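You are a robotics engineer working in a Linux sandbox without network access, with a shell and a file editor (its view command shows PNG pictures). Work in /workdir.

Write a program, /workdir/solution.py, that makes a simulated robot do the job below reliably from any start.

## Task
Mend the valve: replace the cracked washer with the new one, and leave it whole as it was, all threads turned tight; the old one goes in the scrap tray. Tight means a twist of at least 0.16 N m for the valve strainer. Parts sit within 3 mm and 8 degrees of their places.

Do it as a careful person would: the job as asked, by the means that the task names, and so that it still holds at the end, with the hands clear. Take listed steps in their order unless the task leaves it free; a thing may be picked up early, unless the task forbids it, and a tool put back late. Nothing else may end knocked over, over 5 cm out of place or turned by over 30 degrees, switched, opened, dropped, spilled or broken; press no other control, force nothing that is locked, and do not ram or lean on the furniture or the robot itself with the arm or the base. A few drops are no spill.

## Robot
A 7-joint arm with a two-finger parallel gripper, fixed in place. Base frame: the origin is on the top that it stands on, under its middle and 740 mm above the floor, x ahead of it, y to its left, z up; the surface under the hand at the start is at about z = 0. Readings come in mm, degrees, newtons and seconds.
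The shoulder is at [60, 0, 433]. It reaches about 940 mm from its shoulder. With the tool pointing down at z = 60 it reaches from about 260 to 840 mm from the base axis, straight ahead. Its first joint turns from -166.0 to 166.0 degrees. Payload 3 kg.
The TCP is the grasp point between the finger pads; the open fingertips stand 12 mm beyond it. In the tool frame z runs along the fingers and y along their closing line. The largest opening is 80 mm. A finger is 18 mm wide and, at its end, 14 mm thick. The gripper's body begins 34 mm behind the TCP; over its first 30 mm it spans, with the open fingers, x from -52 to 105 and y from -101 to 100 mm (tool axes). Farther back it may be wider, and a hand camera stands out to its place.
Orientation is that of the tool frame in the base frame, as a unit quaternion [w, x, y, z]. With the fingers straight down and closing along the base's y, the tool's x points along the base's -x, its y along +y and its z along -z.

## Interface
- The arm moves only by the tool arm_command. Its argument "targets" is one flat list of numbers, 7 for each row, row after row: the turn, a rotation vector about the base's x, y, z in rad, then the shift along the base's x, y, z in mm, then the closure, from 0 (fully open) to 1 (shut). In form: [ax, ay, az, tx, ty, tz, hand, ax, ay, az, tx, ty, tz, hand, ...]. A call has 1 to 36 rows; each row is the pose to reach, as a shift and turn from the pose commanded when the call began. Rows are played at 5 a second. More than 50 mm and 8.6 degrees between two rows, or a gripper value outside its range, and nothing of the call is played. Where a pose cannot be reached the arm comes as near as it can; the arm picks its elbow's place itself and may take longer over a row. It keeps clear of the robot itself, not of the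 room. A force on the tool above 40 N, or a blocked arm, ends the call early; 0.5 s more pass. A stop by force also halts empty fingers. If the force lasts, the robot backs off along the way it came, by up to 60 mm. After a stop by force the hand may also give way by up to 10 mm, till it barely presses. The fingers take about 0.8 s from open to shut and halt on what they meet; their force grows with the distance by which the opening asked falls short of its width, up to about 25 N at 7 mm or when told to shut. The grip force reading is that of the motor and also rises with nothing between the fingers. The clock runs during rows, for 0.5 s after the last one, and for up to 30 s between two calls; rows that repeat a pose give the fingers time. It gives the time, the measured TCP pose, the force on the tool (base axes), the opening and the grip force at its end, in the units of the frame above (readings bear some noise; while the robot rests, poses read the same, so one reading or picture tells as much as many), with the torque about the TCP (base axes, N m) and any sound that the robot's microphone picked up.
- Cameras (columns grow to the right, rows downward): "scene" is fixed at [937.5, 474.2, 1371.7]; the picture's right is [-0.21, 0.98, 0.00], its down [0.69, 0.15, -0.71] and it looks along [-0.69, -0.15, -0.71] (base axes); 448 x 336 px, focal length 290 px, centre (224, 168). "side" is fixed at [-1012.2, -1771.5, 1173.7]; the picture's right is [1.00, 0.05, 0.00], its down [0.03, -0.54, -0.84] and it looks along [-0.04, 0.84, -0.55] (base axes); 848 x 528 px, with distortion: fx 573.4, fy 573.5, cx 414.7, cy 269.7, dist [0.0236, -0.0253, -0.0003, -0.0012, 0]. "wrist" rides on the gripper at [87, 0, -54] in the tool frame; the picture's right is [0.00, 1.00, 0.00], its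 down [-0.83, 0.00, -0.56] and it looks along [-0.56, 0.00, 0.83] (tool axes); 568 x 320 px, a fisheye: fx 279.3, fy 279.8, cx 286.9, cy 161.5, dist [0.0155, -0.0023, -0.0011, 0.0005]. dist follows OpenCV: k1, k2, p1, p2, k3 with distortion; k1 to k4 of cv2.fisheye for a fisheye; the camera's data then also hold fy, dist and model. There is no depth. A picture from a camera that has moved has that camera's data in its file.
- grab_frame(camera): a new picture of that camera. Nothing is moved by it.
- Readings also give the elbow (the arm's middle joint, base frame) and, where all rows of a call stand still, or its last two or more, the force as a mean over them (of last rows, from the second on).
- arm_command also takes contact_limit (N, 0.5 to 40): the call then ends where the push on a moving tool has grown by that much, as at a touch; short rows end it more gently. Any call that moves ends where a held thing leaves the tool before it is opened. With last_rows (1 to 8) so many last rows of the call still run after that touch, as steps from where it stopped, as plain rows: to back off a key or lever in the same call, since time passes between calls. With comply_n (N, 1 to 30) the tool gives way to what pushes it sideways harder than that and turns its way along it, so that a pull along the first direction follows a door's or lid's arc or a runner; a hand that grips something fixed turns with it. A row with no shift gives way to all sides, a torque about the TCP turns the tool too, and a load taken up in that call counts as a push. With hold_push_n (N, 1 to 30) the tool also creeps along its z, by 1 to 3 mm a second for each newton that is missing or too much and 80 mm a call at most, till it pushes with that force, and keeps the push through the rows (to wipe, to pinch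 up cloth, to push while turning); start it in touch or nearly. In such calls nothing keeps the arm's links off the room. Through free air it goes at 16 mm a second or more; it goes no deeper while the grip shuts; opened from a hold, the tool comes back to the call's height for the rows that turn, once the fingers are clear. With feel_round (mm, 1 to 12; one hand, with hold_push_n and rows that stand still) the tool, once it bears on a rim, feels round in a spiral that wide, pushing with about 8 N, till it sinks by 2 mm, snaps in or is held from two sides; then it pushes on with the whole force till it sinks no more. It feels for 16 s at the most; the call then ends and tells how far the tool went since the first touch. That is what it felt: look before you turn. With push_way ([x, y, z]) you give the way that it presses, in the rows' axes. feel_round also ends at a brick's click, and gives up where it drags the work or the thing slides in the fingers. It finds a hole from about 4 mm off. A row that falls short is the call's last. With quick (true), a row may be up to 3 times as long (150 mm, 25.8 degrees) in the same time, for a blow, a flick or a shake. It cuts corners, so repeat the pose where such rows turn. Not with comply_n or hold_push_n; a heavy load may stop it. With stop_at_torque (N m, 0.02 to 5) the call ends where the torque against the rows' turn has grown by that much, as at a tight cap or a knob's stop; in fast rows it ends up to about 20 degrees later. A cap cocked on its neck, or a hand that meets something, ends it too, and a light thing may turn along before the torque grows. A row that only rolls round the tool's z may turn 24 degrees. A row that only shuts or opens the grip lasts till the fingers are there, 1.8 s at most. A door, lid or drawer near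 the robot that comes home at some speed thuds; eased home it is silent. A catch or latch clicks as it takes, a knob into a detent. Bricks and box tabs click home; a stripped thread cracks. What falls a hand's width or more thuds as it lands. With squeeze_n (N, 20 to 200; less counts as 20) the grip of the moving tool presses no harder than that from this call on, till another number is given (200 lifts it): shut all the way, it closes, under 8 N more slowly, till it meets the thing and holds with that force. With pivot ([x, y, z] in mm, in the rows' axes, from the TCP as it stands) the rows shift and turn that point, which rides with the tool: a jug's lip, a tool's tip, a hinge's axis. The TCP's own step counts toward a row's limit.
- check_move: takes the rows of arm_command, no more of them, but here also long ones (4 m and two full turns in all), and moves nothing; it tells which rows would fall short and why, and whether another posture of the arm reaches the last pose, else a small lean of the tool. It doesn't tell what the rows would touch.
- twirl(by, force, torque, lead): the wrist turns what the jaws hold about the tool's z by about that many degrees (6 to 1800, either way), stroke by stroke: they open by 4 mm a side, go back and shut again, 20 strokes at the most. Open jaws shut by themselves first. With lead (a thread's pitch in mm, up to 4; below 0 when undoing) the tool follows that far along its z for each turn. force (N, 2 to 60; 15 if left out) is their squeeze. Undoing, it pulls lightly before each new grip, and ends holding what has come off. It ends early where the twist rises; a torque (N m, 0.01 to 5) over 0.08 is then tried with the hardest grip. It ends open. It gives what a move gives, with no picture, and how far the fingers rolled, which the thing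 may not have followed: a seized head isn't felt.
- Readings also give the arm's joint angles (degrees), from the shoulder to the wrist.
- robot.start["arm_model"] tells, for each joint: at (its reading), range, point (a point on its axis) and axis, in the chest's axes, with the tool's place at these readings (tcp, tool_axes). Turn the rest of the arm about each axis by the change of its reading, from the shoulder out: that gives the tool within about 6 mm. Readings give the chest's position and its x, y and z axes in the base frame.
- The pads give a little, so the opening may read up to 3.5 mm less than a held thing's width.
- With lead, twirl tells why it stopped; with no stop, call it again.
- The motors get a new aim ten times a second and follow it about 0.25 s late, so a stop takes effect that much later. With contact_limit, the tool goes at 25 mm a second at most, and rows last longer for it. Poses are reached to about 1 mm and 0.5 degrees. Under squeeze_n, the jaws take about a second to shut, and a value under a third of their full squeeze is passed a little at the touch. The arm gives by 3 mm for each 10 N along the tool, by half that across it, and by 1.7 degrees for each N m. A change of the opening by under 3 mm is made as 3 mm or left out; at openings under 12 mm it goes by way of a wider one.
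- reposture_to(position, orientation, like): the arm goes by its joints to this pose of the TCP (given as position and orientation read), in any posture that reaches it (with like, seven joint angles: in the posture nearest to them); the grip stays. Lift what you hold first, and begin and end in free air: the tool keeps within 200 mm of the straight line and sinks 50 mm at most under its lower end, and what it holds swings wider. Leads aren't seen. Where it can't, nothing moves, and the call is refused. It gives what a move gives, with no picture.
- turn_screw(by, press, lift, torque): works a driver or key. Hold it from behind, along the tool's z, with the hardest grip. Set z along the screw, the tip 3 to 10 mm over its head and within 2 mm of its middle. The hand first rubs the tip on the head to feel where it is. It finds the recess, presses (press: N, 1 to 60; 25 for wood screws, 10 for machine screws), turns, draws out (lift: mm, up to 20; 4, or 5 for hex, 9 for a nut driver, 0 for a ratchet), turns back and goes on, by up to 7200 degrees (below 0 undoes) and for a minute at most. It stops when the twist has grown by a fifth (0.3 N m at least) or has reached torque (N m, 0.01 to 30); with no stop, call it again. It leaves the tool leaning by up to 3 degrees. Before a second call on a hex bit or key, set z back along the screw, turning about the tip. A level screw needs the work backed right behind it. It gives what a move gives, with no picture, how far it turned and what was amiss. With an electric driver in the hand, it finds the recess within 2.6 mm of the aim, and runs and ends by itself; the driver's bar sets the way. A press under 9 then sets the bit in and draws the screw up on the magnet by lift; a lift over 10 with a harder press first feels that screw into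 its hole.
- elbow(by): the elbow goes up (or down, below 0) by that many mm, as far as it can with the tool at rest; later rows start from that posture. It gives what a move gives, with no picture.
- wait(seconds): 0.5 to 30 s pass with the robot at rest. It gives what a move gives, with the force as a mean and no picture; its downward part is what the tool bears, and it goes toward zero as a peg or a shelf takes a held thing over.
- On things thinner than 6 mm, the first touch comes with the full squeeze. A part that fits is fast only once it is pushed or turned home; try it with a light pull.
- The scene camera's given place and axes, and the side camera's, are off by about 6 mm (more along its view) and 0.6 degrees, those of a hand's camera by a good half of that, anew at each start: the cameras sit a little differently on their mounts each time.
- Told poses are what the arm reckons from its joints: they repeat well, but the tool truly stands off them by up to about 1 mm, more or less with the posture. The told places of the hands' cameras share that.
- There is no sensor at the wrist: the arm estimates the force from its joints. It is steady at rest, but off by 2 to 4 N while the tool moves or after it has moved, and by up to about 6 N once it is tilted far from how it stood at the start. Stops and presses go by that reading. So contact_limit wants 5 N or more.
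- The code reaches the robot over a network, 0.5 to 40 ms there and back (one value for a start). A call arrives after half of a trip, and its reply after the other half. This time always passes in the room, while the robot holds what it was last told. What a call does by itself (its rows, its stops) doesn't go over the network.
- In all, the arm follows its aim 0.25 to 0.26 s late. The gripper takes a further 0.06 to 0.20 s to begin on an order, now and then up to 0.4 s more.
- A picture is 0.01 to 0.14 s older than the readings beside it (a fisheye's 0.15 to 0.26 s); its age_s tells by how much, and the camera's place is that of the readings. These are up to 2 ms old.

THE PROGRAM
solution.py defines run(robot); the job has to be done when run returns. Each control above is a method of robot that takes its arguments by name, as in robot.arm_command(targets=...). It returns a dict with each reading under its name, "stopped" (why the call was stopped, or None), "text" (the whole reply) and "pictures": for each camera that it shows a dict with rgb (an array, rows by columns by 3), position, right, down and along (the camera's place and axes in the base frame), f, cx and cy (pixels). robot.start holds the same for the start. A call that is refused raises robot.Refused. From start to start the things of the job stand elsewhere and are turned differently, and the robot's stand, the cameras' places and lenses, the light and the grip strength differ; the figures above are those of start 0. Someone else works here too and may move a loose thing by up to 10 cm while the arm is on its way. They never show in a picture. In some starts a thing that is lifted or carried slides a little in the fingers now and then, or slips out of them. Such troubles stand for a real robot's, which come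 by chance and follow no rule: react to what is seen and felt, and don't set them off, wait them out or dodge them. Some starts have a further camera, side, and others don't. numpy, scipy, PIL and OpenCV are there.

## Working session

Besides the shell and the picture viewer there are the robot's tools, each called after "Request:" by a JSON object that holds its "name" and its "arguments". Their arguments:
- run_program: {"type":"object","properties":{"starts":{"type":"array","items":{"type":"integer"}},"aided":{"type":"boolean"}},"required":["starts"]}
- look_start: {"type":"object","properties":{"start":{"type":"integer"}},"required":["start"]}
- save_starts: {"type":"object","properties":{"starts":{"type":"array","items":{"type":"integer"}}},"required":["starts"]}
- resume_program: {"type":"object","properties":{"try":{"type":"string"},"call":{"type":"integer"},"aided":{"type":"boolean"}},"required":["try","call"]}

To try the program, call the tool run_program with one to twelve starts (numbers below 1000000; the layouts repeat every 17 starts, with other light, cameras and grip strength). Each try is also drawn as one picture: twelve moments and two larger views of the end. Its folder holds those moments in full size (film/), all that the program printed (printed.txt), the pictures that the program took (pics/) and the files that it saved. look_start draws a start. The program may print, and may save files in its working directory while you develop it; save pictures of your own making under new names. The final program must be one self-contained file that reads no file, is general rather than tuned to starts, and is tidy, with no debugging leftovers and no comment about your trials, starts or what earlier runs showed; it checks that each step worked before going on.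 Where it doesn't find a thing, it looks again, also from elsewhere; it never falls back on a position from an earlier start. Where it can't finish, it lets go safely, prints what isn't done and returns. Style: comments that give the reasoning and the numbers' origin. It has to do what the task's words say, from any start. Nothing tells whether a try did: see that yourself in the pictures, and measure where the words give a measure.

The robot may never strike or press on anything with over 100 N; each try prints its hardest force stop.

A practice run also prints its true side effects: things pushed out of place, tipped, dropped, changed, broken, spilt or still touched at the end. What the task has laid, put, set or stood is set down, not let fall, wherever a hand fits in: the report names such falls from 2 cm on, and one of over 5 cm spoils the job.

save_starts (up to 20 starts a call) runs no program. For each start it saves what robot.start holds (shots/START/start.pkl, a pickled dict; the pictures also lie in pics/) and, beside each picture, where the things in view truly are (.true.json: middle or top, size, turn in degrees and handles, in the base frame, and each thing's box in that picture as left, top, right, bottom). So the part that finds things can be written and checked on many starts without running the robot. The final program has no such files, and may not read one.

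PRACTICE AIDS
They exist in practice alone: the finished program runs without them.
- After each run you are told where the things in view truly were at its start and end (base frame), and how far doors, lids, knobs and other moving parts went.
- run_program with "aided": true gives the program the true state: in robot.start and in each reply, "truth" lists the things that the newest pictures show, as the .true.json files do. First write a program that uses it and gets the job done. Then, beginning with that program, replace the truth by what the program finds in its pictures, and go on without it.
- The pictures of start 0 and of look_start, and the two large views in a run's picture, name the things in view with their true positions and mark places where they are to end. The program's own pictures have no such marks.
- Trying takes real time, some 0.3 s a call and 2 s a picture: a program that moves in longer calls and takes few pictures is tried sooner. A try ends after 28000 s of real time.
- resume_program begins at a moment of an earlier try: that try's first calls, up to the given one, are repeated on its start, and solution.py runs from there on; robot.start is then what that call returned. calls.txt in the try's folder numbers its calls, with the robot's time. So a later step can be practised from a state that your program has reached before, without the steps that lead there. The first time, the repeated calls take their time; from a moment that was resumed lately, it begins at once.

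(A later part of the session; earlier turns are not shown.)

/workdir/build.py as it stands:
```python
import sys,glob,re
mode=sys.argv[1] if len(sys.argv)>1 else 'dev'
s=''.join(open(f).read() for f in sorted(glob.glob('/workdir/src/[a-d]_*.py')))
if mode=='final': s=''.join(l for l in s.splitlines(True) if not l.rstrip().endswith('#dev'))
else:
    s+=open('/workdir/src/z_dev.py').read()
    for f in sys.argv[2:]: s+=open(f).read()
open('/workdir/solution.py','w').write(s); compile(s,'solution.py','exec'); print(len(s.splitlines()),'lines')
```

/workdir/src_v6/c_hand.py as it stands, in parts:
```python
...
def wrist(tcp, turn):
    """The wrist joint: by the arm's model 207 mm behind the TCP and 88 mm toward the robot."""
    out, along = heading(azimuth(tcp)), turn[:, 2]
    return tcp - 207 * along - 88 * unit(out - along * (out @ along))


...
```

```bash
cd /workdir && rm -rf src_v7 && cp -r src src_v7 && python build.py final && grep -nE "log\(|log_|#dev|pickle|open\(['\"]|truth|imwrite|traceback|[Tt]rial|[Ss]tart [0-9]|earlier|practice|TODO|debug" solution.py; echo ---; grep -n "print(" solution.py; awk 'length>120' solution.py | wc -l; python -m pyflakes solution.py 2>&1 | head; sed -n 1,60p solution.py
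```

```text
1484 lines
1015:        colours = np.log([sample(view.smooth, view.project(cells)) + 3 for view in views])
---
970:                print(f"Looking again: {mishap}.")
1408:                print(f"Trying again: {mishap}.")
1470:                print(f"While letting go: {trouble}.")
1481:        print("The valve is mended.")
1483:        print(f"Stopped: {trouble}. Not done: {', '.join(step[0] for step in steps)}.")
0
python3.13: No module named pyflakes
"""Mends a foot valve: takes it apart, swaps the cracked washer for the new one and screws it shut.

The valve stands loose on its plate. From below, its stem carries the washer, a brass poppet and a
spring, and a perforated strainer is screwed over all three. The strainer, spring and poppet are
parked on the bare table, the cracked washer is set down in the scrap tray, the new one is fetched
from its dish, and the rest goes back on in the reverse order.

The washer and the poppet have under 1 mm of play on the stem, less than any camera's told place is
good for. So the wrist camera alone is used, after calibrating it on the valve, and each thing is
found by fitting its known outline to the picture's edges. A step counts as done only when a fresh
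picture shows its part in place; a part that slipped or was moved is sought and taken up again.

Lengths are in mm, angles in degrees (rotation vectors in radians) and places in the base frame.
"""

from contextlib import suppress
from dataclasses import dataclass, replace
from heapq import heapify, heappop, heappush
from itertools import product

import cv2
import numpy as np
from scipy.spatial.distance import cdist
from scipy.spatial.transform import Rotation

UP = np.array([0.0, 0.0, 1.0])

# From the robot's description.
SHOULDER = np.array([60.0, 0.0, 433.0])
CAMERA = np.array([87.0, 0.0, -54.0])  # in the tool frame
FINGERS_DOWN = np.diag([-1.0, 1.0, -1.0])
FULL_GAP = 80
FINGERTIP = 12  # beyond the TCP
PALM = 34  # behind the TCP
HALF_FINGER = 9  # half of a finger's width


# ---------------------------------------------------------------------------------------------
# Outlines, and fitting them to pictures.


def heading(degrees):
    return np.array([np.cos(np.radians(degrees)), np.sin(np.radians(degrees)), 0.0])


def at(point, z):
    return np.array([point[0], point[1], z], float)


def unit(vectors):
    return vectors / (np.linalg.norm(vectors, axis=-1, keepdims=True) + 1e-12)


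def frames(poses):
    """Rotation matrices of poses. A pose is [x, y, z, rotation vector]."""
    return Rotation.from_rotvec(np.array(poses)[..., 3:]).as_matrix()


def tilt_of(pose):
    """The angle between a pose's z axis and the vertical."""
```

Request:
{"name": "run_program", "arguments": {"starts": [1000,1001,1002,1003,1004,1005,1006,1007,1008,1009,1010,1011]}}

```text
start 1000: the program ran to its end; ended at 505 s after 306 calls; force stops 0; side effects: none; picture: runs/045_start1000/film.png
truly, at the start (base frame, mm): foot valve middle [453.0, 168.0, 63.0], turned -36.0 degrees; new washer middle [290.0, 230.0, 9.0], turned -90.0 degrees; valve strainer middle [453.0, 168.0, 95.0], turned -36.0 degrees; scrap tray inside top [618.0, 218.0, 4.0], turned 18.0 degrees; foot valve leaflet middle [474.0, 448.0, 133.0], turned 0.0 degrees; valve parts dish middle [290.0, 230.0, 5.0], turned 0.0 degrees; yellow fish t-shirt middle [72.0, 426.0, 32.0], its own corners (two of the hem, then the upper outer ends) [[81.0, 408.0, 21.0], [87.0, 429.0, 1.0], [12.0, 445.0, 1.0], [177.0, 450.0, 8.0]], the middle of its top edge [76.0, 488.0, 1.0], 19% lying open
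truly, at the end (base frame, mm): foot valve middle [453.0, 168.0, 63.0], turned -41.0 degrees; new washer middle [453.0, 168.0, 80.0], turned -117.0 degrees; valve strainer middle [453.0, 168.0, 95.0], turned 14.0 degrees; cracked washer middle [618.0, 218.0, 9.0], turned -38.0 degrees; scrap tray inside top [618.0, 218.0, 4.0], turned 18.0 degrees; scrap tray middle [618.0, 218.0, 13.0], turned 18.0 degrees; valve parts dish middle [290.0, 230.0, 5.0], turned 0.0 degrees; foot valve leaflet middle [474.0, 448.0, 133.0], turned 0.0 degrees
truly, parts that move: pink sewing box left front ear turns from 90 (shut) to 0 (open) degrees: -0 at the start, -0 to -0 on the way, -0 at the end; pink sewing box left side turns from 90 (shut) to 0 (open) degrees: 0 at the start, 0 to 0 on the way, 0 at the end; pink sewing box left back ear turns from 90 (shut) to 0 (open) degrees: 0 at the start, 0 to 0 on the way, 0 at the end; pink sewing box left lid wing turns from 90 (shut) to 0 (open) degrees: 0 at the start, 0 to 0 on the way, 0 at the end
The valve is mended.

start 1001: the program ran to its end; ended at 512 s after 306 calls; force stops 0; side effects: none; picture: runs/045_start1001/film.png
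truly, at the start (base frame, mm): foot valve middle [423.0, 253.0, 63.0], turned 19.0 degrees; new washer middle [252.0, 213.0, 9.0], turned -94.0 degrees; valve strainer middle [423.0, 253.0, 95.0], turned 19.0 degrees; scrap tray inside top [598.0, 210.0, 4.0], turned 4.0 degrees; scrap tray middle [598.0, 210.0, 13.0], turned 4.0 degrees; valve parts dish middle [252.0, 213.0, 5.0], turned -4.0 degrees
truly, at the end (base frame, mm): foot valve middle [423.0, 252.0, 63.0], turned 17.0 degrees; new washer middle [423.0, 252.0, 80.0], turned 171.0 degrees; valve strainer middle [423.0, 252.0, 95.0], turned 78.0 degrees; cracked washer middle [598.0, 211.0, 9.0], turned 6.0 degrees; scrap tray inside top [598.0, 210.0, 4.0], turned 4.0 degrees; foot valve leaflet middle [373.0, 485.0, 133.0], turned -9.0 degrees; scrap tray middle [598.0, 210.0, 13.0], turned 4.0 degrees; valve parts dish middle [252.0, 213.0, 5.0], turned -4.0 degrees
truly, parts that move: pink sewing box inner wall turns from 90 (shut) to 0 (open) degrees: 0 at the start, 0 to 0 on the way, 0 at the end; pink sewing box wall top turns from 90 (shut) to 0 (open) degrees: -0 at the start, -0 to -0 on the way, -0 at the end; pink sewing box front wall turns from 90 (shut) to 0 (open) degrees: -0 at the start, -0 to -0 on the way, -0 at the end; pink sewing box left front ear turns from 90 (shut) to 0 (open) degrees: -0 at the start, -0 to -0 on the way, -0 at the end; pink sewing box left side turns from 90 (shut) to 0 (open) degrees: 0 at the start, 0 to 0 on the way, 0 at the end; pink sewing box left back ear turns from 90 (shut) to 0 (open) degrees: 0 at the start, 0 to 0 on the way, 0 at the end; pink sewing box back wall turns from 90 (shut) to 0 (open) degrees: -0 at the start, -0 to -0 on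 the way, -0 at the end
The valve is mended.

start 1002: the program ran to its end; ended at 496 s after 300 calls; force stops 0; side effects: none; picture: runs/045_start1002/film.png
truly, at the start (base frame, mm): foot valve middle [478.0, 289.0, 63.0], turned 12.0 degrees; new washer middle [299.0, 258.0, 9.0], turned -57.0 degrees; valve strainer middle [478.0, 289.0, 95.0], turned 12.0 degrees; scrap tray inside top [632.0, 242.0, 4.0], turned 19.0 degrees; scrap tray middle [632.0, 242.0, 13.0], turned 19.0 degrees
truly, at the end (base frame, mm): foot valve middle [478.0, 289.0, 63.0], turned 11.0 degrees; new washer middle [477.0, 289.0, 80.0], turned -71.0 degrees; valve strainer middle [478.0, 289.0, 95.0], turned 64.0 degrees; cracked washer middle [633.0, 242.0, 9.0], turned 0.0 degrees; scrap tray inside top [632.0, 242.0, 4.0], turned 19.0 degrees; foot valve leaflet middle [417.0, 469.0, 133.0], turned -2.0 degrees; scrap tray middle [632.0, 242.0, 13.0], turned 19.0 degrees; valve parts dish middle [299.0, 258.0, 5.0], turned 33.0 degrees; yellow banana plug middle [742.0, 549.0, 45.0], turned 0.0 degrees
truly, parts that move: pink sewing box inner wall turns from 90 (shut) to 0 (open) degrees: 0 at the start, 0 to 0 on the way, 0 at the end; pink sewing box front wall turns from 90 (shut) to 0 (open) degrees: -0 at the start, -0 to -0 on the way, -0 at the end; pink sewing box left front ear turns from 90 (shut) to 0 (open) degrees: -0 at the start, -0 to -0 on the way, -0 at the end; pink sewing box left side turns from 90 (shut) to 0 (open) degrees: 0 at the start, 0 to 0 on the way, 0 at the end; pink sewing box left back ear turns from 90 (shut) to 0 (open) degrees: 0 at the start, 0 to 0 on the way, 0 at the end; pink sewing box back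 wall turns from 90 (shut) to 0 (open) degrees: -0 at the start, -0 to -0 on the way, -0 at the end
The valve is mended.

start 1003: the program ran to its end; ended at 671 s after 377 calls; force stops 0; side effects: none; picture: runs/045_start1003/film.png
truly, at the start (base frame, mm): foot valve middle [176.0, 492.0, 63.0], turned 13.0 degrees; new washer middle [49.0, 372.0, 9.0], turned -35.0 degrees; valve strainer middle [176.0, 492.0, 95.0], turned 13.0 degrees; scrap tray inside top [291.0, 625.0, 4.0], turned 18.0 degrees; foot valve leaflet middle [11.0, 622.0, 133.0], turned 43.0 degrees; yellow fish t-shirt middle [-250.0, 352.0, 32.0], its own corners (two of the hem, then the upper outer ends) [[-232.0, 346.0, 21.0], [-242.0, 364.0, 1.0], [-306.0, 323.0, 1.0], [-193.0, 443.0, 8.0]], the middle of its top edge [-292.0, 399.0, 1.0], 19% lying open; valve parts dish middle [49.0, 372.0, 5.0], turned 55.0 degrees
truly, at the end (base frame, mm): foot valve middle [176.0, 492.0, 63.0], turned 12.0 degrees; new washer middle [176.0, 492.0, 80.0], turned -52.0 degrees; valve strainer middle [176.0, 492.0, 95.0], turned -118.0 degrees; cracked washer middle [296.0, 629.0, 9.0], turned 155.0 degrees; scrap tray inside top [295.0, 626.0, 4.0], turned 18.0 degrees; foot valve leaflet middle [11.0, 622.0, 133.0], turned 43.0 degrees; scrap tray middle [295.0, 626.0, 13.0], turned 18.0 degrees; valve parts dish middle [49.0, 372.0, 5.0], turned 55.0 degrees
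truly, parts that move: pink sewing box inner wall turns from 90 (shut) to 0 (open) degrees: 0 at the start, 0 to 0 on the way, 0 at the end; pink sewing box front wall turns from 90 (shut) to 0 (open) degrees: -0 at the start, -0 to -0 on the way, -0 at the end; pink sewing box left front ear turns from 90 (shut) to 0 (open) degrees: -0 at the start, -0 to -0 on the way, -0 at the end; pink sewing box left side turns from 90 (shut) to 0 (open) degrees: 0 at the start, 0 to 0 on the way, 0 at the end; pink sewing box left back ear turns from 90 (shut) to 0 (open) degrees: 0 at the start, 0 to 0 on the way, 0 at the end; pink sewing box back wall turns from 90 (shut) to 0 (open) degrees: -0 at the start, -0 to -0 on the way, -0 at the end; pink sewing box lid turns from 90 (shut) to 0 (open) degrees: 0 at the start, 0 to 0 on the way, 0 at the end
Trying again: the strainer isn't in the fingers.
The valve is mended.

start 1004: the program ran to its end; ended at 518 s after 316 calls; force stops 0; side effects: none; picture: runs/045_start1004/film.png
truly, at the start (base frame, mm): foot valve middle [435.0, -85.0, 63.0], turned -17.0 degrees; new washer middle [266.0, -7.0, 9.0], turned -131.0 degrees; valve strainer middle [435.0, -85.0, 95.0], turned -17.0 degrees; scrap tray inside top [508.0, -242.0, 4.0], turned -32.0 degrees; scrap tray middle [508.0, -242.0, 13.0], turned -32.0 degrees; valve parts dish middle [266.0, -7.0, 5.0], turned -41.0 degrees
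truly, at the end (base frame, mm): foot valve middle [435.0, -85.0, 63.0], turned -19.0 degrees; new washer middle [436.0, -86.0, 80.0], turned 92.0 degrees; valve strainer middle [435.0, -85.0, 95.0], turned 39.0 degrees; cracked washer middle [508.0, -243.0, 9.0], turned -33.0 degrees; scrap tray inside top [508.0, -242.0, 4.0], turned -32.0 degrees; foot valve leaflet middle [596.0, 101.0, 133.0], turned -30.0 degrees; scrap tray middle [508.0, -242.0, 13.0], turned -32.0 degrees; valve parts dish middle [266.0, -7.0, 5.0], turned -41.0 degrees
The valve is mended.

start 1005: the program ran to its end; ended at 573 s after 327 calls; force stops 0; side effects: none; picture: runs/045_start1005/film.png
truly, at the start (base frame, mm): foot valve middle [242.0, 483.0, 63.0], turned -106.0 degrees; new washer middle [142.0, 646.0, 9.0], turned 178.0 degrees; valve strainer middle [242.0, 483.0, 95.0], turned -106.0 degrees; scrap tray inside top [168.0, 320.0, 4.0], turned -83.0 degrees; foot valve leaflet middle [437.0, 503.0, 133.0], turned -87.0 degrees; yellow banana plug middle [500.0, 208.0, 45.0], turned -90.0 degrees; blue banana plug middle [500.0, 167.0, 45.0], turned -90.0 degrees; scrap tray middle [168.0, 320.0, 13.0], turned -83.0 degrees; red banana plug middle [500.0, 126.0, 45.0], turned -90.0 degrees; yellow test lead middle [397.0, 106.0, 13.0]; red test lead middle [391.0, 85.0, 18.0]; black banana plug middle [500.0, 85.0, 45.0], turned -90.0 degrees; blue test lead middle [397.0, 65.0, 14.0]; red banana plug middle [500.0, 44.0, 45.0], turned -90.0 degrees; homework circuit board middle [560.0, 65.0, 62.0], turned -90.0 degrees; black test lead middle [394.0, 4.0, 18.0]
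truly, at the end (base frame, mm): foot valve middle [242.0, 483.0, 63.0], turned -109.0 degrees; valve strainer middle [242.0, 483.0, 95.0], turned 167.0 degrees; cracked washer middle [168.0, 318.0, 9.0], turned 6.0 degrees; scrap tray inside top [168.0, 320.0, 4.0], turned -83.0 degrees; foot valve leaflet middle [437.0, 503.0, 133.0], turned -87.0 degrees; scrap tray middle [168.0, 320.0, 13.0], turned -83.0 degrees; valve parts dish middle [142.0, 646.0, 5.0], turned -92.0 degrees; yellow banana plug middle [500.0, 208.0, 45.0], turned -90.0 degrees
The valve is mended.

start 1006: the program ran to its end; ended at 551 s after 313 calls; force stops 0; side effects: none; picture: runs/045_start1006/film.png
truly, at the start (base frame, mm): foot valve middle [453.0, 155.0, 63.0], turned -150.0 degrees; new washer middle [594.0, 257.0, 9.0], turned 134.0 degrees; valve strainer middle [453.0, 155.0, 95.0], turned -150.0 degrees; scrap tray inside top [351.0, -28.0, 4.0], turned -145.0 degrees; yellow banana plug middle [501.0, -277.0, 45.0], turned -135.0 degrees; foot valve leaflet middle [672.0, 4.0, 133.0], turned -139.0 degrees; blue banana plug middle [472.0, -306.0, 45.0], turned -135.0 degrees; scrap tray middle [351.0, -28.0, 13.0], turned -145.0 degrees; red banana plug middle [443.0, -335.0, 45.0], turned -135.0 degrees; yellow test lead middle [356.0, -277.0, 13.0]; red test lead middle [337.0, -286.0, 18.0]; black banana plug middle [414.0, -364.0, 45.0], turned -135.0 degrees; blue test lead middle [327.0, -306.0, 14.0]; red banana plug middle [385.0, -393.0, 45.0], turned -135.0 degrees; homework circuit board middle [442.0, -421.0, 62.0], turned -135.0 degrees; black test lead middle [281.0, -346.0, 18.0]
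truly, at the end (base frame, mm): foot valve middle [453.0, 155.0, 63.0], turned -152.0 degrees; new washer middle [453.0, 155.0, 80.0], turned 125.0 degrees; valve strainer middle [453.0, 155.0, 95.0], turned -102.0 degrees; cracked washer middle [351.0, -27.0, 9.0], turned -177.0 degrees; scrap tray inside top [350.0, -28.0, 4.0], turned -145.0 degrees; foot valve leaflet middle [672.0, 4.0, 133.0], turned -139.0 degrees; valve parts dish middle [594.0, 257.0, 5.0], turned -136.0 degrees; scrap tray middle [350.0, -28.0, 13.0], turned -145.0 degrees
truly, parts that move: pink sewing box left lid wing turns from 90 (shut) to 0 (open) degrees: 0 at the start, 0 to 0 on the way, 0 at the end; pink sewing box lid turns from 90 (shut) to 0 (open) degrees: 0 at the start, 0 to 0 on the way, 0 at the end; pink sewing box right lid wing turns from 90 (shut) to 0 (open) degrees: 0 at the start, 0 to 0 on the way, 0 at the end; pink sewing box lid flap turns from 90 (shut) to 0 (open) degrees: 0 at the start, 0 to 0 on the way, 0 at the end
The valve is mended.

start 1007: the program ran to its end; ended at 673 s after 397 calls; force stops 0; side effects: none; picture: runs/045_start1007/film.png
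truly, at the start (base frame, mm): foot valve middle [481.0, 181.0, 63.0], turned -30.0 degrees; new washer middle [294.0, 235.0, 9.0], turned -112.0 degrees; valve strainer middle [481.0, 181.0, 95.0], turned -30.0 degrees; scrap tray inside top [650.0, 266.0, 4.0], turned -22.0 degrees; foot valve leaflet middle [472.0, 479.0, 133.0], turned 2.0 degrees; valve parts dish middle [294.0, 235.0, 5.0], turned -22.0 degrees
truly, at the end (base frame, mm): foot valve middle [481.0, 180.0, 63.0], turned -33.0 degrees; new washer middle [480.0, 180.0, 80.0], turned -137.0 degrees; valve strainer middle [481.0, 180.0, 95.0], turned -84.0 degrees; cracked washer middle [651.0, 266.0, 9.0], turned -28.0 degrees; scrap tray inside top [650.0, 266.0, 4.0], turned -22.0 degrees; scrap tray middle [650.0, 266.0, 13.0], turned -22.0 degrees; valve parts dish middle [294.0, 235.0, 5.0], turned -22.0 degrees; foot valve leaflet middle [472.0, 479.0, 133.0], turned 2.0 degrees
Trying again: the strainer isn't in the fingers.
Trying again: the strainer isn't in the fingers.
The valve is mended.

start 1008: the program ran to its end; ended at 584 s after 341 calls; force stops 0; side effects: none; picture: runs/045_start1008/film.png
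truly, at the start (base frame, mm): foot valve middle [481.0, 214.0, 63.0], turned 18.0 degrees; new washer middle [293.0, 200.0, 9.0], turned -113.0 degrees; valve strainer middle [481.0, 214.0, 95.0], turned 18.0 degrees; scrap tray inside top [647.0, 206.0, 4.0], turned -7.0 degrees; foot valve leaflet middle [472.0, 473.0, 133.0], turned -11.0 degrees; valve parts dish middle [293.0, 200.0, 5.0], turned -23.0 degrees; scrap tray middle [647.0, 206.0, 13.0], turned -7.0 degrees; yellow fish t-shirt middle [72.0, 426.0, 32.0], its own corners (two of the hem, then the upper outer ends) [[81.0, 408.0, 21.0], [87.0, 429.0, 1.0], [12.0, 445.0, 1.0], [177.0, 450.0, 8.0]], the middle of its top edge [76.0, 488.0, 1.0], 19% lying open
truly, at the end (base frame, mm): foot valve middle [480.0, 213.0, 63.0], turned 15.0 degrees; new washer middle [480.0, 212.0, 80.0], turned -129.0 degrees; valve strainer middle [480.0, 213.0, 95.0], turned 70.0 degrees; cracked washer middle [647.0, 208.0, 9.0], turned 10.0 degrees; scrap tray inside top [647.0, 206.0, 4.0], turned -7.0 degrees; foot valve leaflet middle [472.0, 473.0, 133.0], turned -11.0 degrees; scrap tray middle [647.0, 206.0, 13.0], turned -7.0 degrees; valve parts dish middle [292.0, 200.0, 5.0], turned -23.0 degrees
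Trying again: the spring isn't in the fingers.
Trying again: the spring isn't in the fingers.
The valve is mended.

start 1009: the program ran to its end; ended at 679 s after 389 calls; force stops 0; side effects: none; picture: runs/045_start1009/film.png
truly, at the start (base frame, mm): foot valve middle [499.0, -180.0, 63.0], turned -86.0 degrees; new washer middle [371.0, -41.0, 9.0], turned -149.0 degrees; valve strainer middle [499.0, -180.0, 95.0], turned -86.0 degrees; scrap tray inside top [596.0, -296.0, 4.0], turned -48.0 degrees; yellow fish t-shirt middle [352.0, 250.0, 32.0], its own corners (two of the hem, then the upper outer ends) [[346.0, 232.0, 21.0], [364.0, 242.0, 1.0], [323.0, 306.0, 1.0], [443.0, 193.0, 8.0]], the middle of its top edge [399.0, 291.0, 1.0], 19% lying open; foot valve leaflet middle [656.0, -22.0, 133.0], turned -41.0 degrees; valve parts dish middle [371.0, -41.0, 5.0], turned -59.0 degrees
truly, at the end (base frame, mm): foot valve middle [498.0, -180.0, 63.0], turned -88.0 degrees; new washer middle [498.0, -180.0, 80.0], turned -165.0 degrees; valve strainer middle [498.0, -180.0, 95.0], turned -94.0 degrees; cracked washer middle [597.0, -297.0, 9.0], turned -93.0 degrees; scrap tray inside top [596.0, -296.0, 4.0], turned -48.0 degrees; foot valve leaflet middle [656.0, -22.0, 133.0], turned -41.0 degrees; scrap tray middle [596.0, -296.0, 13.0], turned -48.0 degrees; valve parts dish middle [371.0, -41.0, 5.0], turned -59.0 degrees
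Trying again: the poppet isn't in the fingers.
Trying again: the strainer isn't in the fingers.
Trying again: the strainer isn't in the fingers.
The valve is mended.

start 1010: the program ran to its end; ended at 505 s after 307 calls; force stops 0; side effects: none; picture: runs/045_start1010/film.png
truly, at the start (base frame, mm): foot valve middle [167.0, -444.0, 63.0], turned -78.0 degrees; new washer middle [190.0, -241.0, 9.0], turned -176.0 degrees; valve strainer middle [167.0, -444.0, 95.0], turned -78.0 degrees; scrap tray inside top [190.0, -600.0, 4.0], turned -78.0 degrees; foot valve leaflet middle [385.0, -368.0, 133.0], turned -89.0 degrees; scrap tray middle [190.0, -600.0, 13.0], turned -78.0 degrees; valve parts dish middle [190.0, -241.0, 5.0], turned -86.0 degrees
truly, at the end (base frame, mm): foot valve middle [167.0, -443.0, 63.0], turned -80.0 degrees; new washer middle [167.0, -443.0, 80.0], turned 158.0 degrees; valve strainer middle [167.0, -443.0, 95.0], turned -22.0 degrees; cracked washer middle [190.0, -601.0, 9.0], turned -69.0 degrees; scrap tray inside top [190.0, -600.0, 4.0], turned -78.0 degrees; foot valve leaflet middle [385.0, -368.0, 133.0], turned -89.0 degrees; scrap tray middle [190.0, -600.0, 13.0], turned -78.0 degrees; valve parts dish middle [190.0, -241.0, 5.0], turned -86.0 degrees
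The valve is mended.

start 1011: the program ran to its end; ended at 682 s after 403 calls; force stops 0; side effects: none; picture: runs/045_start1011/film.png
truly, at the start (base frame, mm): foot valve middle [437.0, 216.0, 63.0], turned -124.0 degrees; new washer middle [561.0, 360.0, 9.0], turned 127.0 degrees; valve strainer middle [437.0, 216.0, 95.0], turned -124.0 degrees; scrap tray inside top [351.0, 95.0, 4.0], turned -133.0 degrees; foot valve leaflet middle [648.0, 31.0, 133.0], turned -128.0 degrees; yellow banana plug middle [501.0, -206.0, 45.0], turned -135.0 degrees; blue banana plug middle [472.0, -235.0, 45.0], turned -135.0 degrees; red banana plug middle [443.0, -264.0, 45.0], turned -135.0 degrees; yellow test lead middle [356.0, -206.0, 13.0]; black banana plug middle [414.0, -293.0, 45.0], turned -135.0 degrees; red test lead middle [337.0, -216.0, 18.0]; scrap tray middle [351.0, 95.0, 13.0], turned -133.0 degrees; blue test lead middle [327.0, -235.0, 14.0]; red banana plug middle [385.0, -322.0, 45.0], turned -135.0 degrees; homework circuit board middle [442.0, -350.0, 62.0], turned -135.0 degrees; yellow banana plug middle [356.0, -351.0, 45.0], turned -135.0 degrees
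truly, at the end (base frame, mm): foot valve middle [436.0, 216.0, 63.0], turned -126.0 degrees; new washer middle [435.0, 215.0, 80.0], turned 120.0 degrees; valve strainer middle [436.0, 216.0, 95.0], turned -68.0 degrees; cracked washer middle [349.0, 94.0, 9.0], turned -153.0 degrees; scrap tray inside top [351.0, 95.0, 4.0], turned -133.0 degrees; scrap tray middle [351.0, 95.0, 13.0], turned -133.0 degrees; valve parts dish middle [561.0, 360.0, 5.0], turned -143.0 degrees; foot valve leaflet middle [648.0, 31.0, 133.0], turned -128.0 degrees
truly, parts that move: pink sewing box left lid wing turns from 90 (shut) to 0 (open) degrees: 0 at the start, 0 to 0 on the way, 0 at the end; pink sewing box lid turns from 90 (shut) to 0 (open) degrees: 0 at the start, 0 to 0 on the way, 0 at the end; pink sewing box right lid wing turns from 90 (shut) to 0 (open) degrees: 0 at the start, 0 to 0 on the way, 0 at the end; pink sewing box lid flap turns from 90 (shut) to 0 (open) degrees: 0 at the start, 0 to 0 on the way, 0 at the end
Trying again: the spring isn't in the fingers.
The valve is mended.
```

View /workdir/runs/045_start1005/film.png

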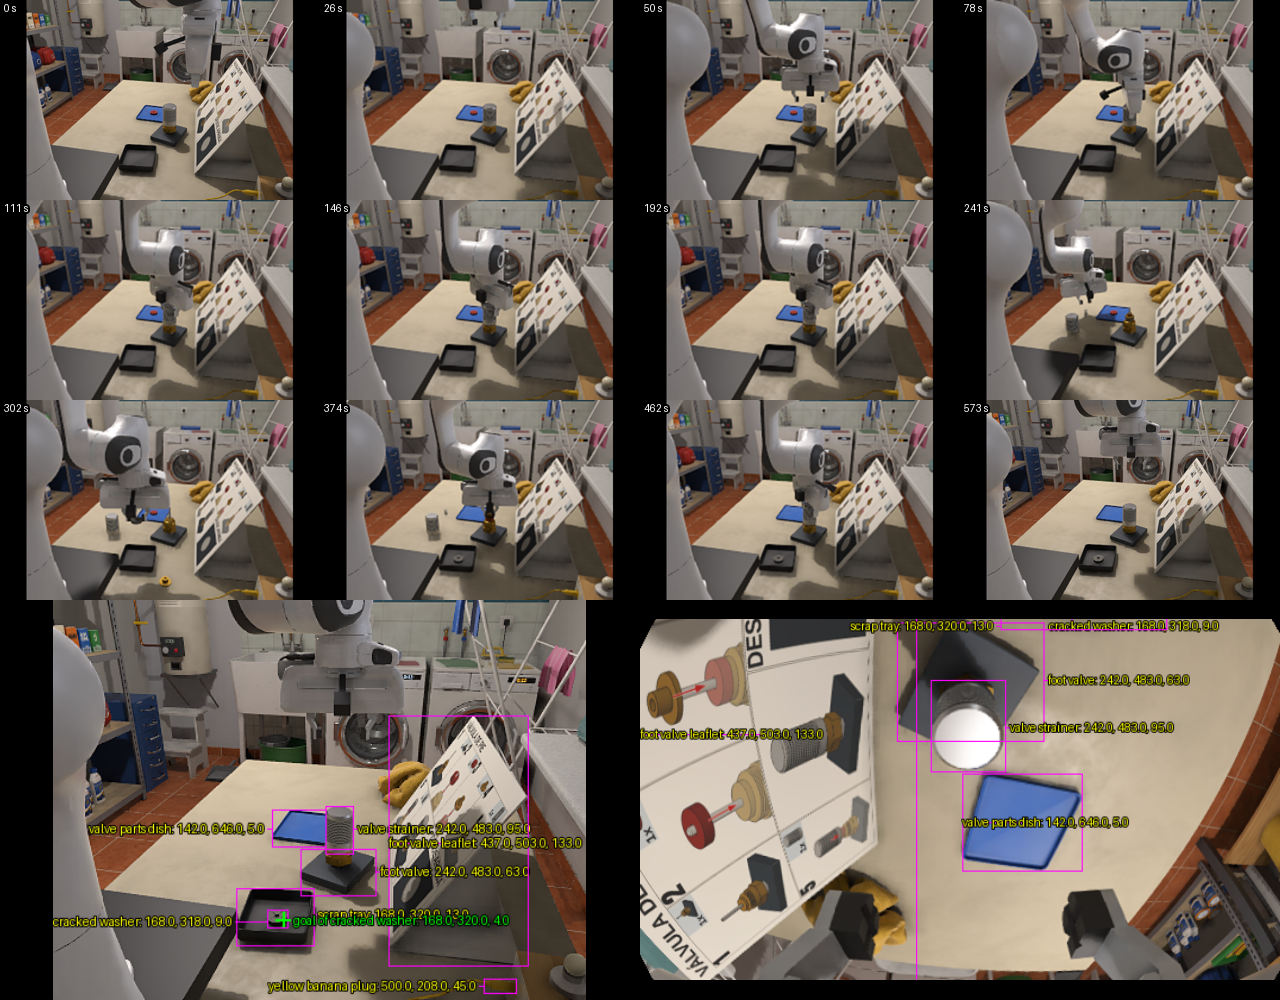

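```bash
cd /workdir && cp solution.py final_v7.py && ls runs/045_start1005/pics | grep png | tr '\n' ' '; cat > mo.py <<'E'
import sys,glob,cv2,numpy as np
d=sys.argv[1]; a,b=int(sys.argv[2]),int(sys.argv[3]); cols=int(sys.argv[4]) if len(sys.argv)>4 else 4
fs=sorted(glob.glob(f'runs/{d}/pics/*wrist.png'))
fs=fs[a:b] if b else fs[a:]
ims=[]
for f in fs:
    im=cv2.imread(f)[10:300,114:454]; im=im.copy(); cv2.putText(im,f.split('/')[-1][:3],(4,18),0,0.6,(0,255,255),2); ims.append(im)
while len(ims)%cols: ims.append(ims[0]*0)
cv2.imwrite('v/m.png',np.vstack([np.hstack(ims[i:i+cols]) for i in range(0,len(ims),cols)]))
E
python mo.py 045_start1005 -16 0
```

```text
000_scene.png 000_side.png 000_wrist.png 009_wrist.png 013_wrist.png 016_wrist.png 020_wrist.png 023_wrist.png 027_wrist.png 030_wrist.png 034_wrist.png 037_wrist.png 041_wrist.png 045_wrist.png 049_wrist.png 054_wrist.png 121_wrist.png 130_wrist.png 136_wrist.png 148_wrist.png 157_wrist.png 164_wrist.png 170_wrist.png 183_wrist.png 192_wrist.png 198_wrist.png 210_wrist.png 215_wrist.png 224_wrist.png 231_wrist.png 243_wrist.png 253_wrist.png 259_wrist.png 270_wrist.png 281_wrist.png 286_wrist.png 292_wrist.png 306_wrist.png 317_wrist.png 322_wrist.png 334_wrist.png 368_wrist.png 
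```

View /workdir/v/m.png

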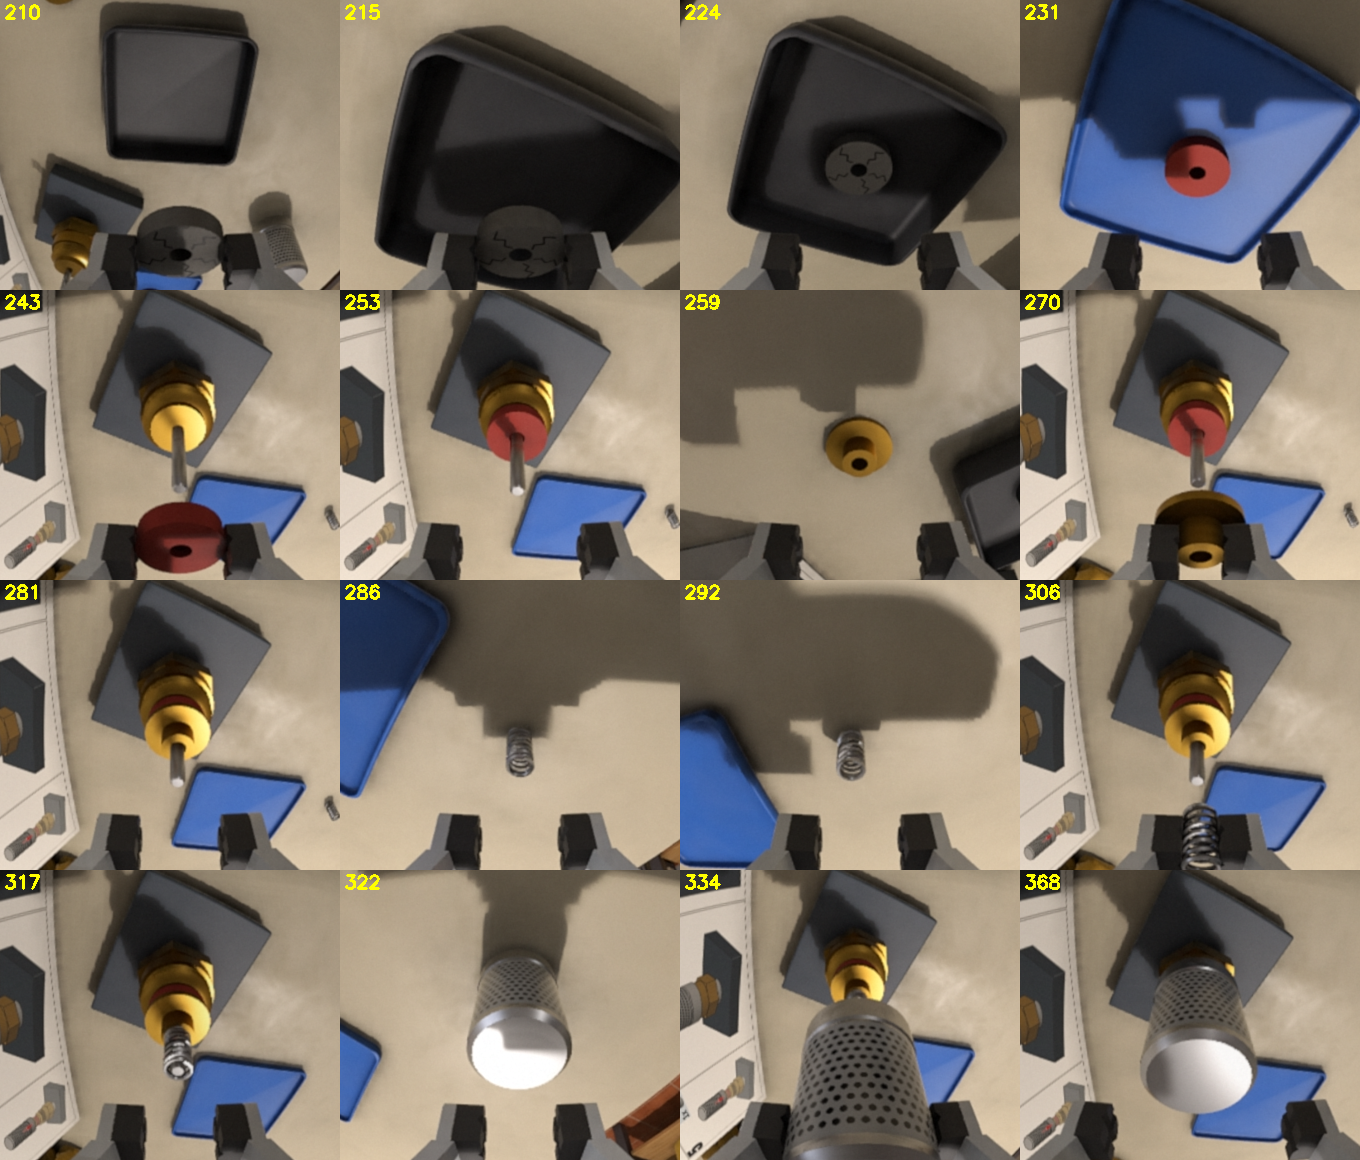

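```bash
cd /workdir && cat > mo2.py <<'E'
import sys,glob,cv2,numpy as np
cols=int(sys.argv[1]); ims=[]
for a in sys.argv[2:]:
    n,ix=a.split(':'); fs=sorted(glob.glob(f'runs/*_start{n}/pics/*wrist.png')); d=sorted(glob.glob(f'runs/*_start{n}'))[0]
    fs=[f for f in fs if f.startswith(d)]
    for i in ix.split(','):
        f=fs[int(i)]; im=cv2.imread(f)[50:270,187:387].copy(); cv2.putText(im,n+' '+f.split('/')[-1][:3],(4,14),0,0.45,(0,255,255),1); ims.append(im)
while len(ims)%cols: ims.append(ims[0]*0)
cv2.imwrite('v/m.png',np.vstack([np.hstack(ims[i:i+cols]) for i in range(0,len(ims),cols)]))
E
python mo2.py 8 1000:-4 1001:-4 1002:-4 1004:-4 1006:-4 1010:-4 1008:-4 1011:-4 1003:-8,-7,-6,-5,-4,-3,-2,-1 1007:-8,-7,-6,-5,-4,-3,-2,-1 1009:-8,-7,-6,-5,-4,-3,-2,-1
```

```text
(no output)
```

View /workdir/v/m.png

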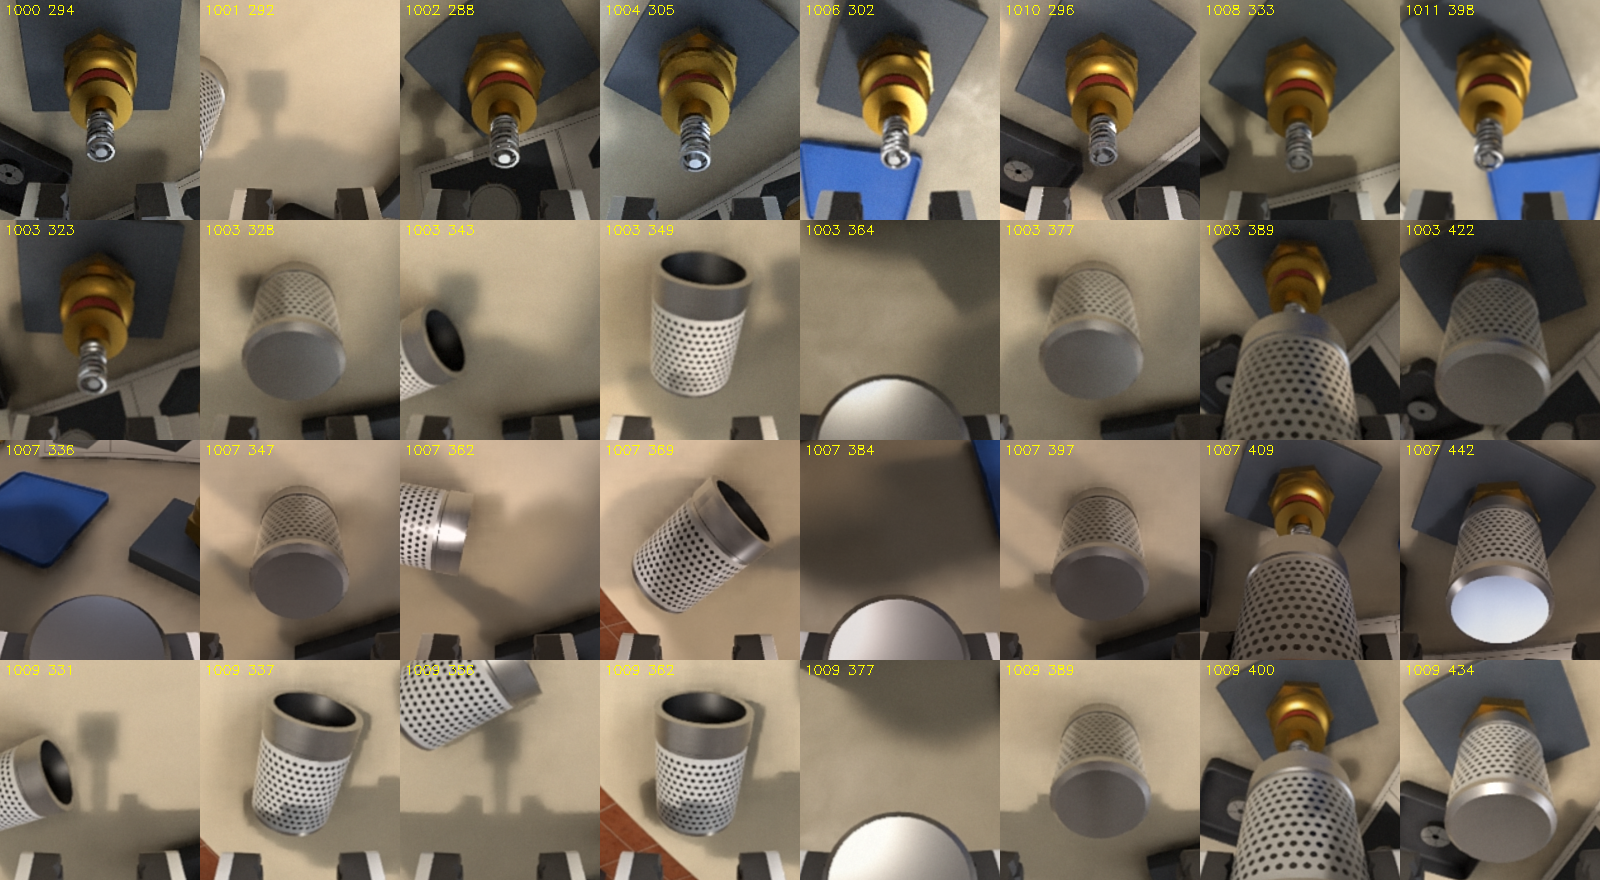

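```bash
cd /workdir && python mo2.py 8 1001:-7,-6,-5 1007:-13,-12,-11 1009:-11,-10
```

```text
(no output)
```

View /workdir/v/m.png

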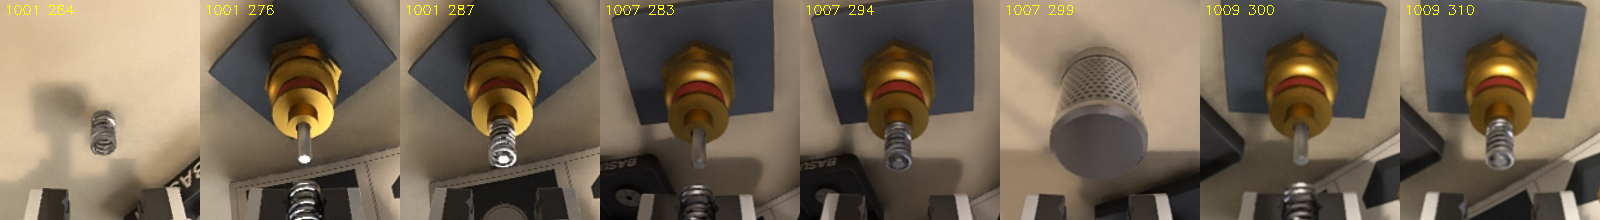

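Request:
{"name": "run_program", "arguments": {"starts": [1012,1013,1014,1015,1016]}}

```text
start 1012: the program ran to its end; ended at 504 s after 308 calls; force stops 0; side effects: none; picture: runs/046_start1012/film.png
truly, at the start (base frame, mm): foot valve middle [415.0, 161.0, 63.0], turned -3.0 degrees; new washer middle [253.0, 204.0, 9.0], turned -79.0 degrees; valve strainer middle [415.0, 161.0, 95.0], turned -3.0 degrees; scrap tray inside top [584.0, 207.0, 4.0], turned -5.0 degrees; scrap tray middle [584.0, 207.0, 13.0], turned -5.0 degrees; foot valve leaflet middle [347.0, 406.0, 133.0], turned 0.0 degrees; valve parts dish middle [253.0, 204.0, 5.0], turned 11.0 degrees
truly, at the end (base frame, mm): foot valve middle [415.0, 161.0, 63.0], turned -6.0 degrees; new washer middle [414.0, 160.0, 80.0], turned 126.0 degrees; valve strainer middle [415.0, 161.0, 95.0], turned 32.0 degrees; cracked washer middle [584.0, 207.0, 9.0], turned -6.0 degrees; scrap tray inside top [584.0, 207.0, 4.0], turned -5.0 degrees; foot valve leaflet middle [347.0, 406.0, 133.0], turned 0.0 degrees; valve parts dish middle [253.0, 204.0, 5.0], turned 11.0 degrees; scrap tray middle [584.0, 207.0, 13.0], turned -5.0 degrees
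truly, parts that move: pink sewing box inner wall turns from 90 (shut) to 0 (open) degrees: 0 at the start, 0 to 0 on the way, 0 at the end; pink sewing box front wall turns from 90 (shut) to 0 (open) degrees: -0 at the start, -0 to -0 on the way, -0 at the end; pink sewing box left front ear turns from 90 (shut) to 0 (open) degrees: -0 at the start, -0 to -0 on the way, -0 at the end; pink sewing box left side turns from 90 (shut) to 0 (open) degrees: 0 at the start, 0 to 0 on the way, 0 at the end; pink sewing box back wall turns from 90 (shut) to 0 (open) degrees: -0 at the start, -0 to -0 on the way, -0 at the end; pink sewing box left back ear turns from 90 (shut) to 0 (open) degrees: 0 at the start, 0 to 0 on the way, 0 at the end; pink sewing box lid turns from 90 (shut) to 0 (open) degrees: 0 at the start, 0 to 0 on the way, 0 at the end
The valve is mended.

start 1013: the program ran to its end; ended at 565 s after 347 calls; force stops 0; side effects: none; picture: runs/046_start1013/film.png
truly, at the start (base frame, mm): foot valve middle [239.0, 495.0, 63.0], turned -81.0 degrees; new washer middle [180.0, 660.0, 9.0], turned 180.0 degrees; valve strainer middle [239.0, 495.0, 95.0], turned -81.0 degrees; scrap tray inside top [212.0, 322.0, 4.0], turned -93.0 degrees; foot valve leaflet middle [420.0, 477.0, 133.0], turned -90.0 degrees; scrap tray middle [212.0, 322.0, 13.0], turned -93.0 degrees; valve parts dish middle [180.0, 660.0, 5.0], turned -90.0 degrees
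truly, at the end (base frame, mm): foot valve middle [239.0, 495.0, 63.0], turned -81.0 degrees; new washer middle [240.0, 494.0, 80.0], turned 171.0 degrees; valve strainer middle [239.0, 495.0, 95.0], turned -30.0 degrees; cracked washer middle [214.0, 317.0, 9.0], turned -47.0 degrees; scrap tray inside top [212.0, 322.0, 4.0], turned -93.0 degrees; foot valve leaflet middle [420.0, 477.0, 133.0], turned -90.0 degrees; scrap tray middle [212.0, 322.0, 13.0], turned -93.0 degrees; valve parts dish middle [180.0, 660.0, 5.0], turned -90.0 degrees
Trying again: the poppet isn't in the fingers.
The valve is mended.

start 1014: the program ran to its end; ended at 794 s after 443 calls; force stops 0; side effects: none; picture: runs/046_start1014/film.png
truly, at the start (base frame, mm): foot valve middle [187.0, 439.0, 63.0], turned -73.0 degrees; new washer middle [209.0, 608.0, 9.0], turned 172.0 degrees; valve strainer middle [187.0, 439.0, 95.0], turned -73.0 degrees; scrap tray inside top [237.0, 271.0, 4.0], turned -102.0 degrees
truly, at the end (base frame, mm): foot valve middle [187.0, 439.0, 63.0], turned -74.0 degrees; new washer middle [187.0, 438.0, 80.0], turned 170.0 degrees; valve strainer middle [187.0, 439.0, 95.0], turned -2.0 degrees; cracked washer middle [237.0, 270.0, 9.0], turned -100.0 degrees; scrap tray inside top [237.0, 271.0, 4.0], turned -102.0 degrees; foot valve leaflet middle [432.0, 488.0, 133.0], turned -95.0 degrees; scrap tray middle [237.0, 271.0, 13.0], turned -102.0 degrees; valve parts dish middle [209.0, 608.0, 5.0], turned -98.0 degrees
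truly, parts that move: pink sewing box left front ear turns from 90 (shut) to 0 (open) degrees: -0 at the start, -0 to -0 on the way, -0 at the end; pink sewing box left side turns from 90 (shut) to 0 (open) degrees: 0 at the start, 0 to 0 on the way, 0 at the end; pink sewing box left back ear turns from 90 (shut) to 0 (open) degrees: 0 at the start, 0 to 0 on the way, 0 at the end
Trying again: the spring isn't in the fingers.
Trying again: the spring isn't in the fingers.
The valve is mended.

start 1015: the program ran to its end; ended at 535 s after 312 calls; force stops 0; side effects: none; picture: runs/046_start1015/film.png
truly, at the start (base frame, mm): foot valve middle [207.0, 479.0, 63.0], turned -68.0 degrees; new washer middle [174.0, 659.0, 9.0], turned -178.0 degrees; valve strainer middle [207.0, 479.0, 95.0], turned -68.0 degrees; scrap tray inside top [221.0, 282.0, 4.0], turned -93.0 degrees; blue banana plug middle [500.0, 167.0, 45.0], turned -90.0 degrees; yellow banana plug middle [500.0, 208.0, 45.0], turned -90.0 degrees; red banana plug middle [500.0, 126.0, 45.0], turned -90.0 degrees; black banana plug middle [500.0, 85.0, 45.0], turned -90.0 degrees; red banana plug middle [500.0, 44.0, 45.0], turned -90.0 degrees; homework circuit board middle [560.0, 65.0, 62.0], turned -90.0 degrees; yellow test lead middle [397.0, 106.0, 13.0]; red test lead middle [391.0, 85.0, 18.0]; yellow banana plug middle [500.0, 3.0, 45.0], turned -90.0 degrees; blue test lead middle [397.0, 65.0, 14.0]; black test lead middle [394.0, 4.0, 18.0]; blue banana plug middle [500.0, -38.0, 45.0], turned -90.0 degrees
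truly, at the end (base frame, mm): foot valve middle [207.0, 479.0, 63.0], turned -70.0 degrees; new washer middle [206.0, 479.0, 80.0], turned 173.0 degrees; valve strainer middle [207.0, 479.0, 95.0], turned -17.0 degrees; cracked washer middle [222.0, 280.0, 9.0], turned 19.0 degrees; scrap tray inside top [221.0, 282.0, 4.0], turned -93.0 degrees; foot valve leaflet middle [415.0, 546.0, 133.0], turned -93.0 degrees; valve parts dish middle [174.0, 659.0, 5.0], turned -88.0 degrees; scrap tray middle [221.0, 282.0, 13.0], turned -93.0 degrees
truly, parts that move: pink sewing box back wall turns from 90 (shut) to 0 (open) degrees: -0 at the start, -0 to -0 on the way, -0 at the end; pink sewing box left lid wing turns from 90 (shut) to 0 (open) degrees: 0 at the start, 0 to 0 on the way, 0 at the end; pink sewing box lid turns from 90 (shut) to 0 (open) degrees: 0 at the start, 0 to 0 on the way, 0 at the end; pink sewing box right lid wing turns from 90 (shut) to 0 (open) degrees: 0 at the start, 0 to 0 on the way, 0 at the end
The valve is mended.

start 1016: the program ran to its end; ended at 493 s after 301 calls; force stops 0; side effects: none; picture: runs/046_start1016/film.png
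truly, at the start (base frame, mm): foot valve middle [466.0, 275.0, 63.0], turned -20.0 degrees; new washer middle [291.0, 178.0, 9.0], turned -104.0 degrees; valve strainer middle [466.0, 275.0, 95.0], turned -20.0 degrees; scrap tray inside top [627.0, 275.0, 4.0], turned -23.0 degrees; foot valve leaflet middle [458.0, 479.0, 133.0], turned -5.0 degrees; scrap tray middle [627.0, 275.0, 13.0], turned -23.0 degrees; valve parts dish middle [291.0, 178.0, 5.0], turned -14.0 degrees
truly, at the end (base frame, mm): foot valve middle [465.0, 275.0, 63.0], turned -20.0 degrees; new washer middle [465.0, 275.0, 80.0], turned -107.0 degrees; valve strainer middle [465.0, 275.0, 95.0], turned 31.0 degrees; cracked washer middle [627.0, 275.0, 9.0], turned -18.0 degrees; scrap tray inside top [627.0, 275.0, 4.0], turned -23.0 degrees; foot valve leaflet middle [458.0, 479.0, 133.0], turned -5.0 degrees; scrap tray middle [627.0, 275.0, 13.0], turned -23.0 degrees; valve parts dish middle [291.0, 178.0, 5.0], turned -14.0 degrees
The valve is mended.
```

```bash
cd /workdir && python mo2.py 5 1012:-4 1013:-4 1014:-4 1015:-4 1016:-4 1012:-5 1013:-5 1014:-5 1015:-5 1016:-5; cmp solution.py runs/046_start1016/solution.py && cmp solution.py runs/045_start1000/solution.py && echo same; cat runs/04[56]*/printed.txt | sort | uniq -c; grep -l "Trying again" runs/04[56]*/printed.txt | wc -l
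```

```text
same
     17 The valve is mended.
      2 Trying again: the poppet isn't in the fingers.
      5 Trying again: the spring isn't in the fingers.
      5 Trying again: the strainer isn't in the fingers.
7
```

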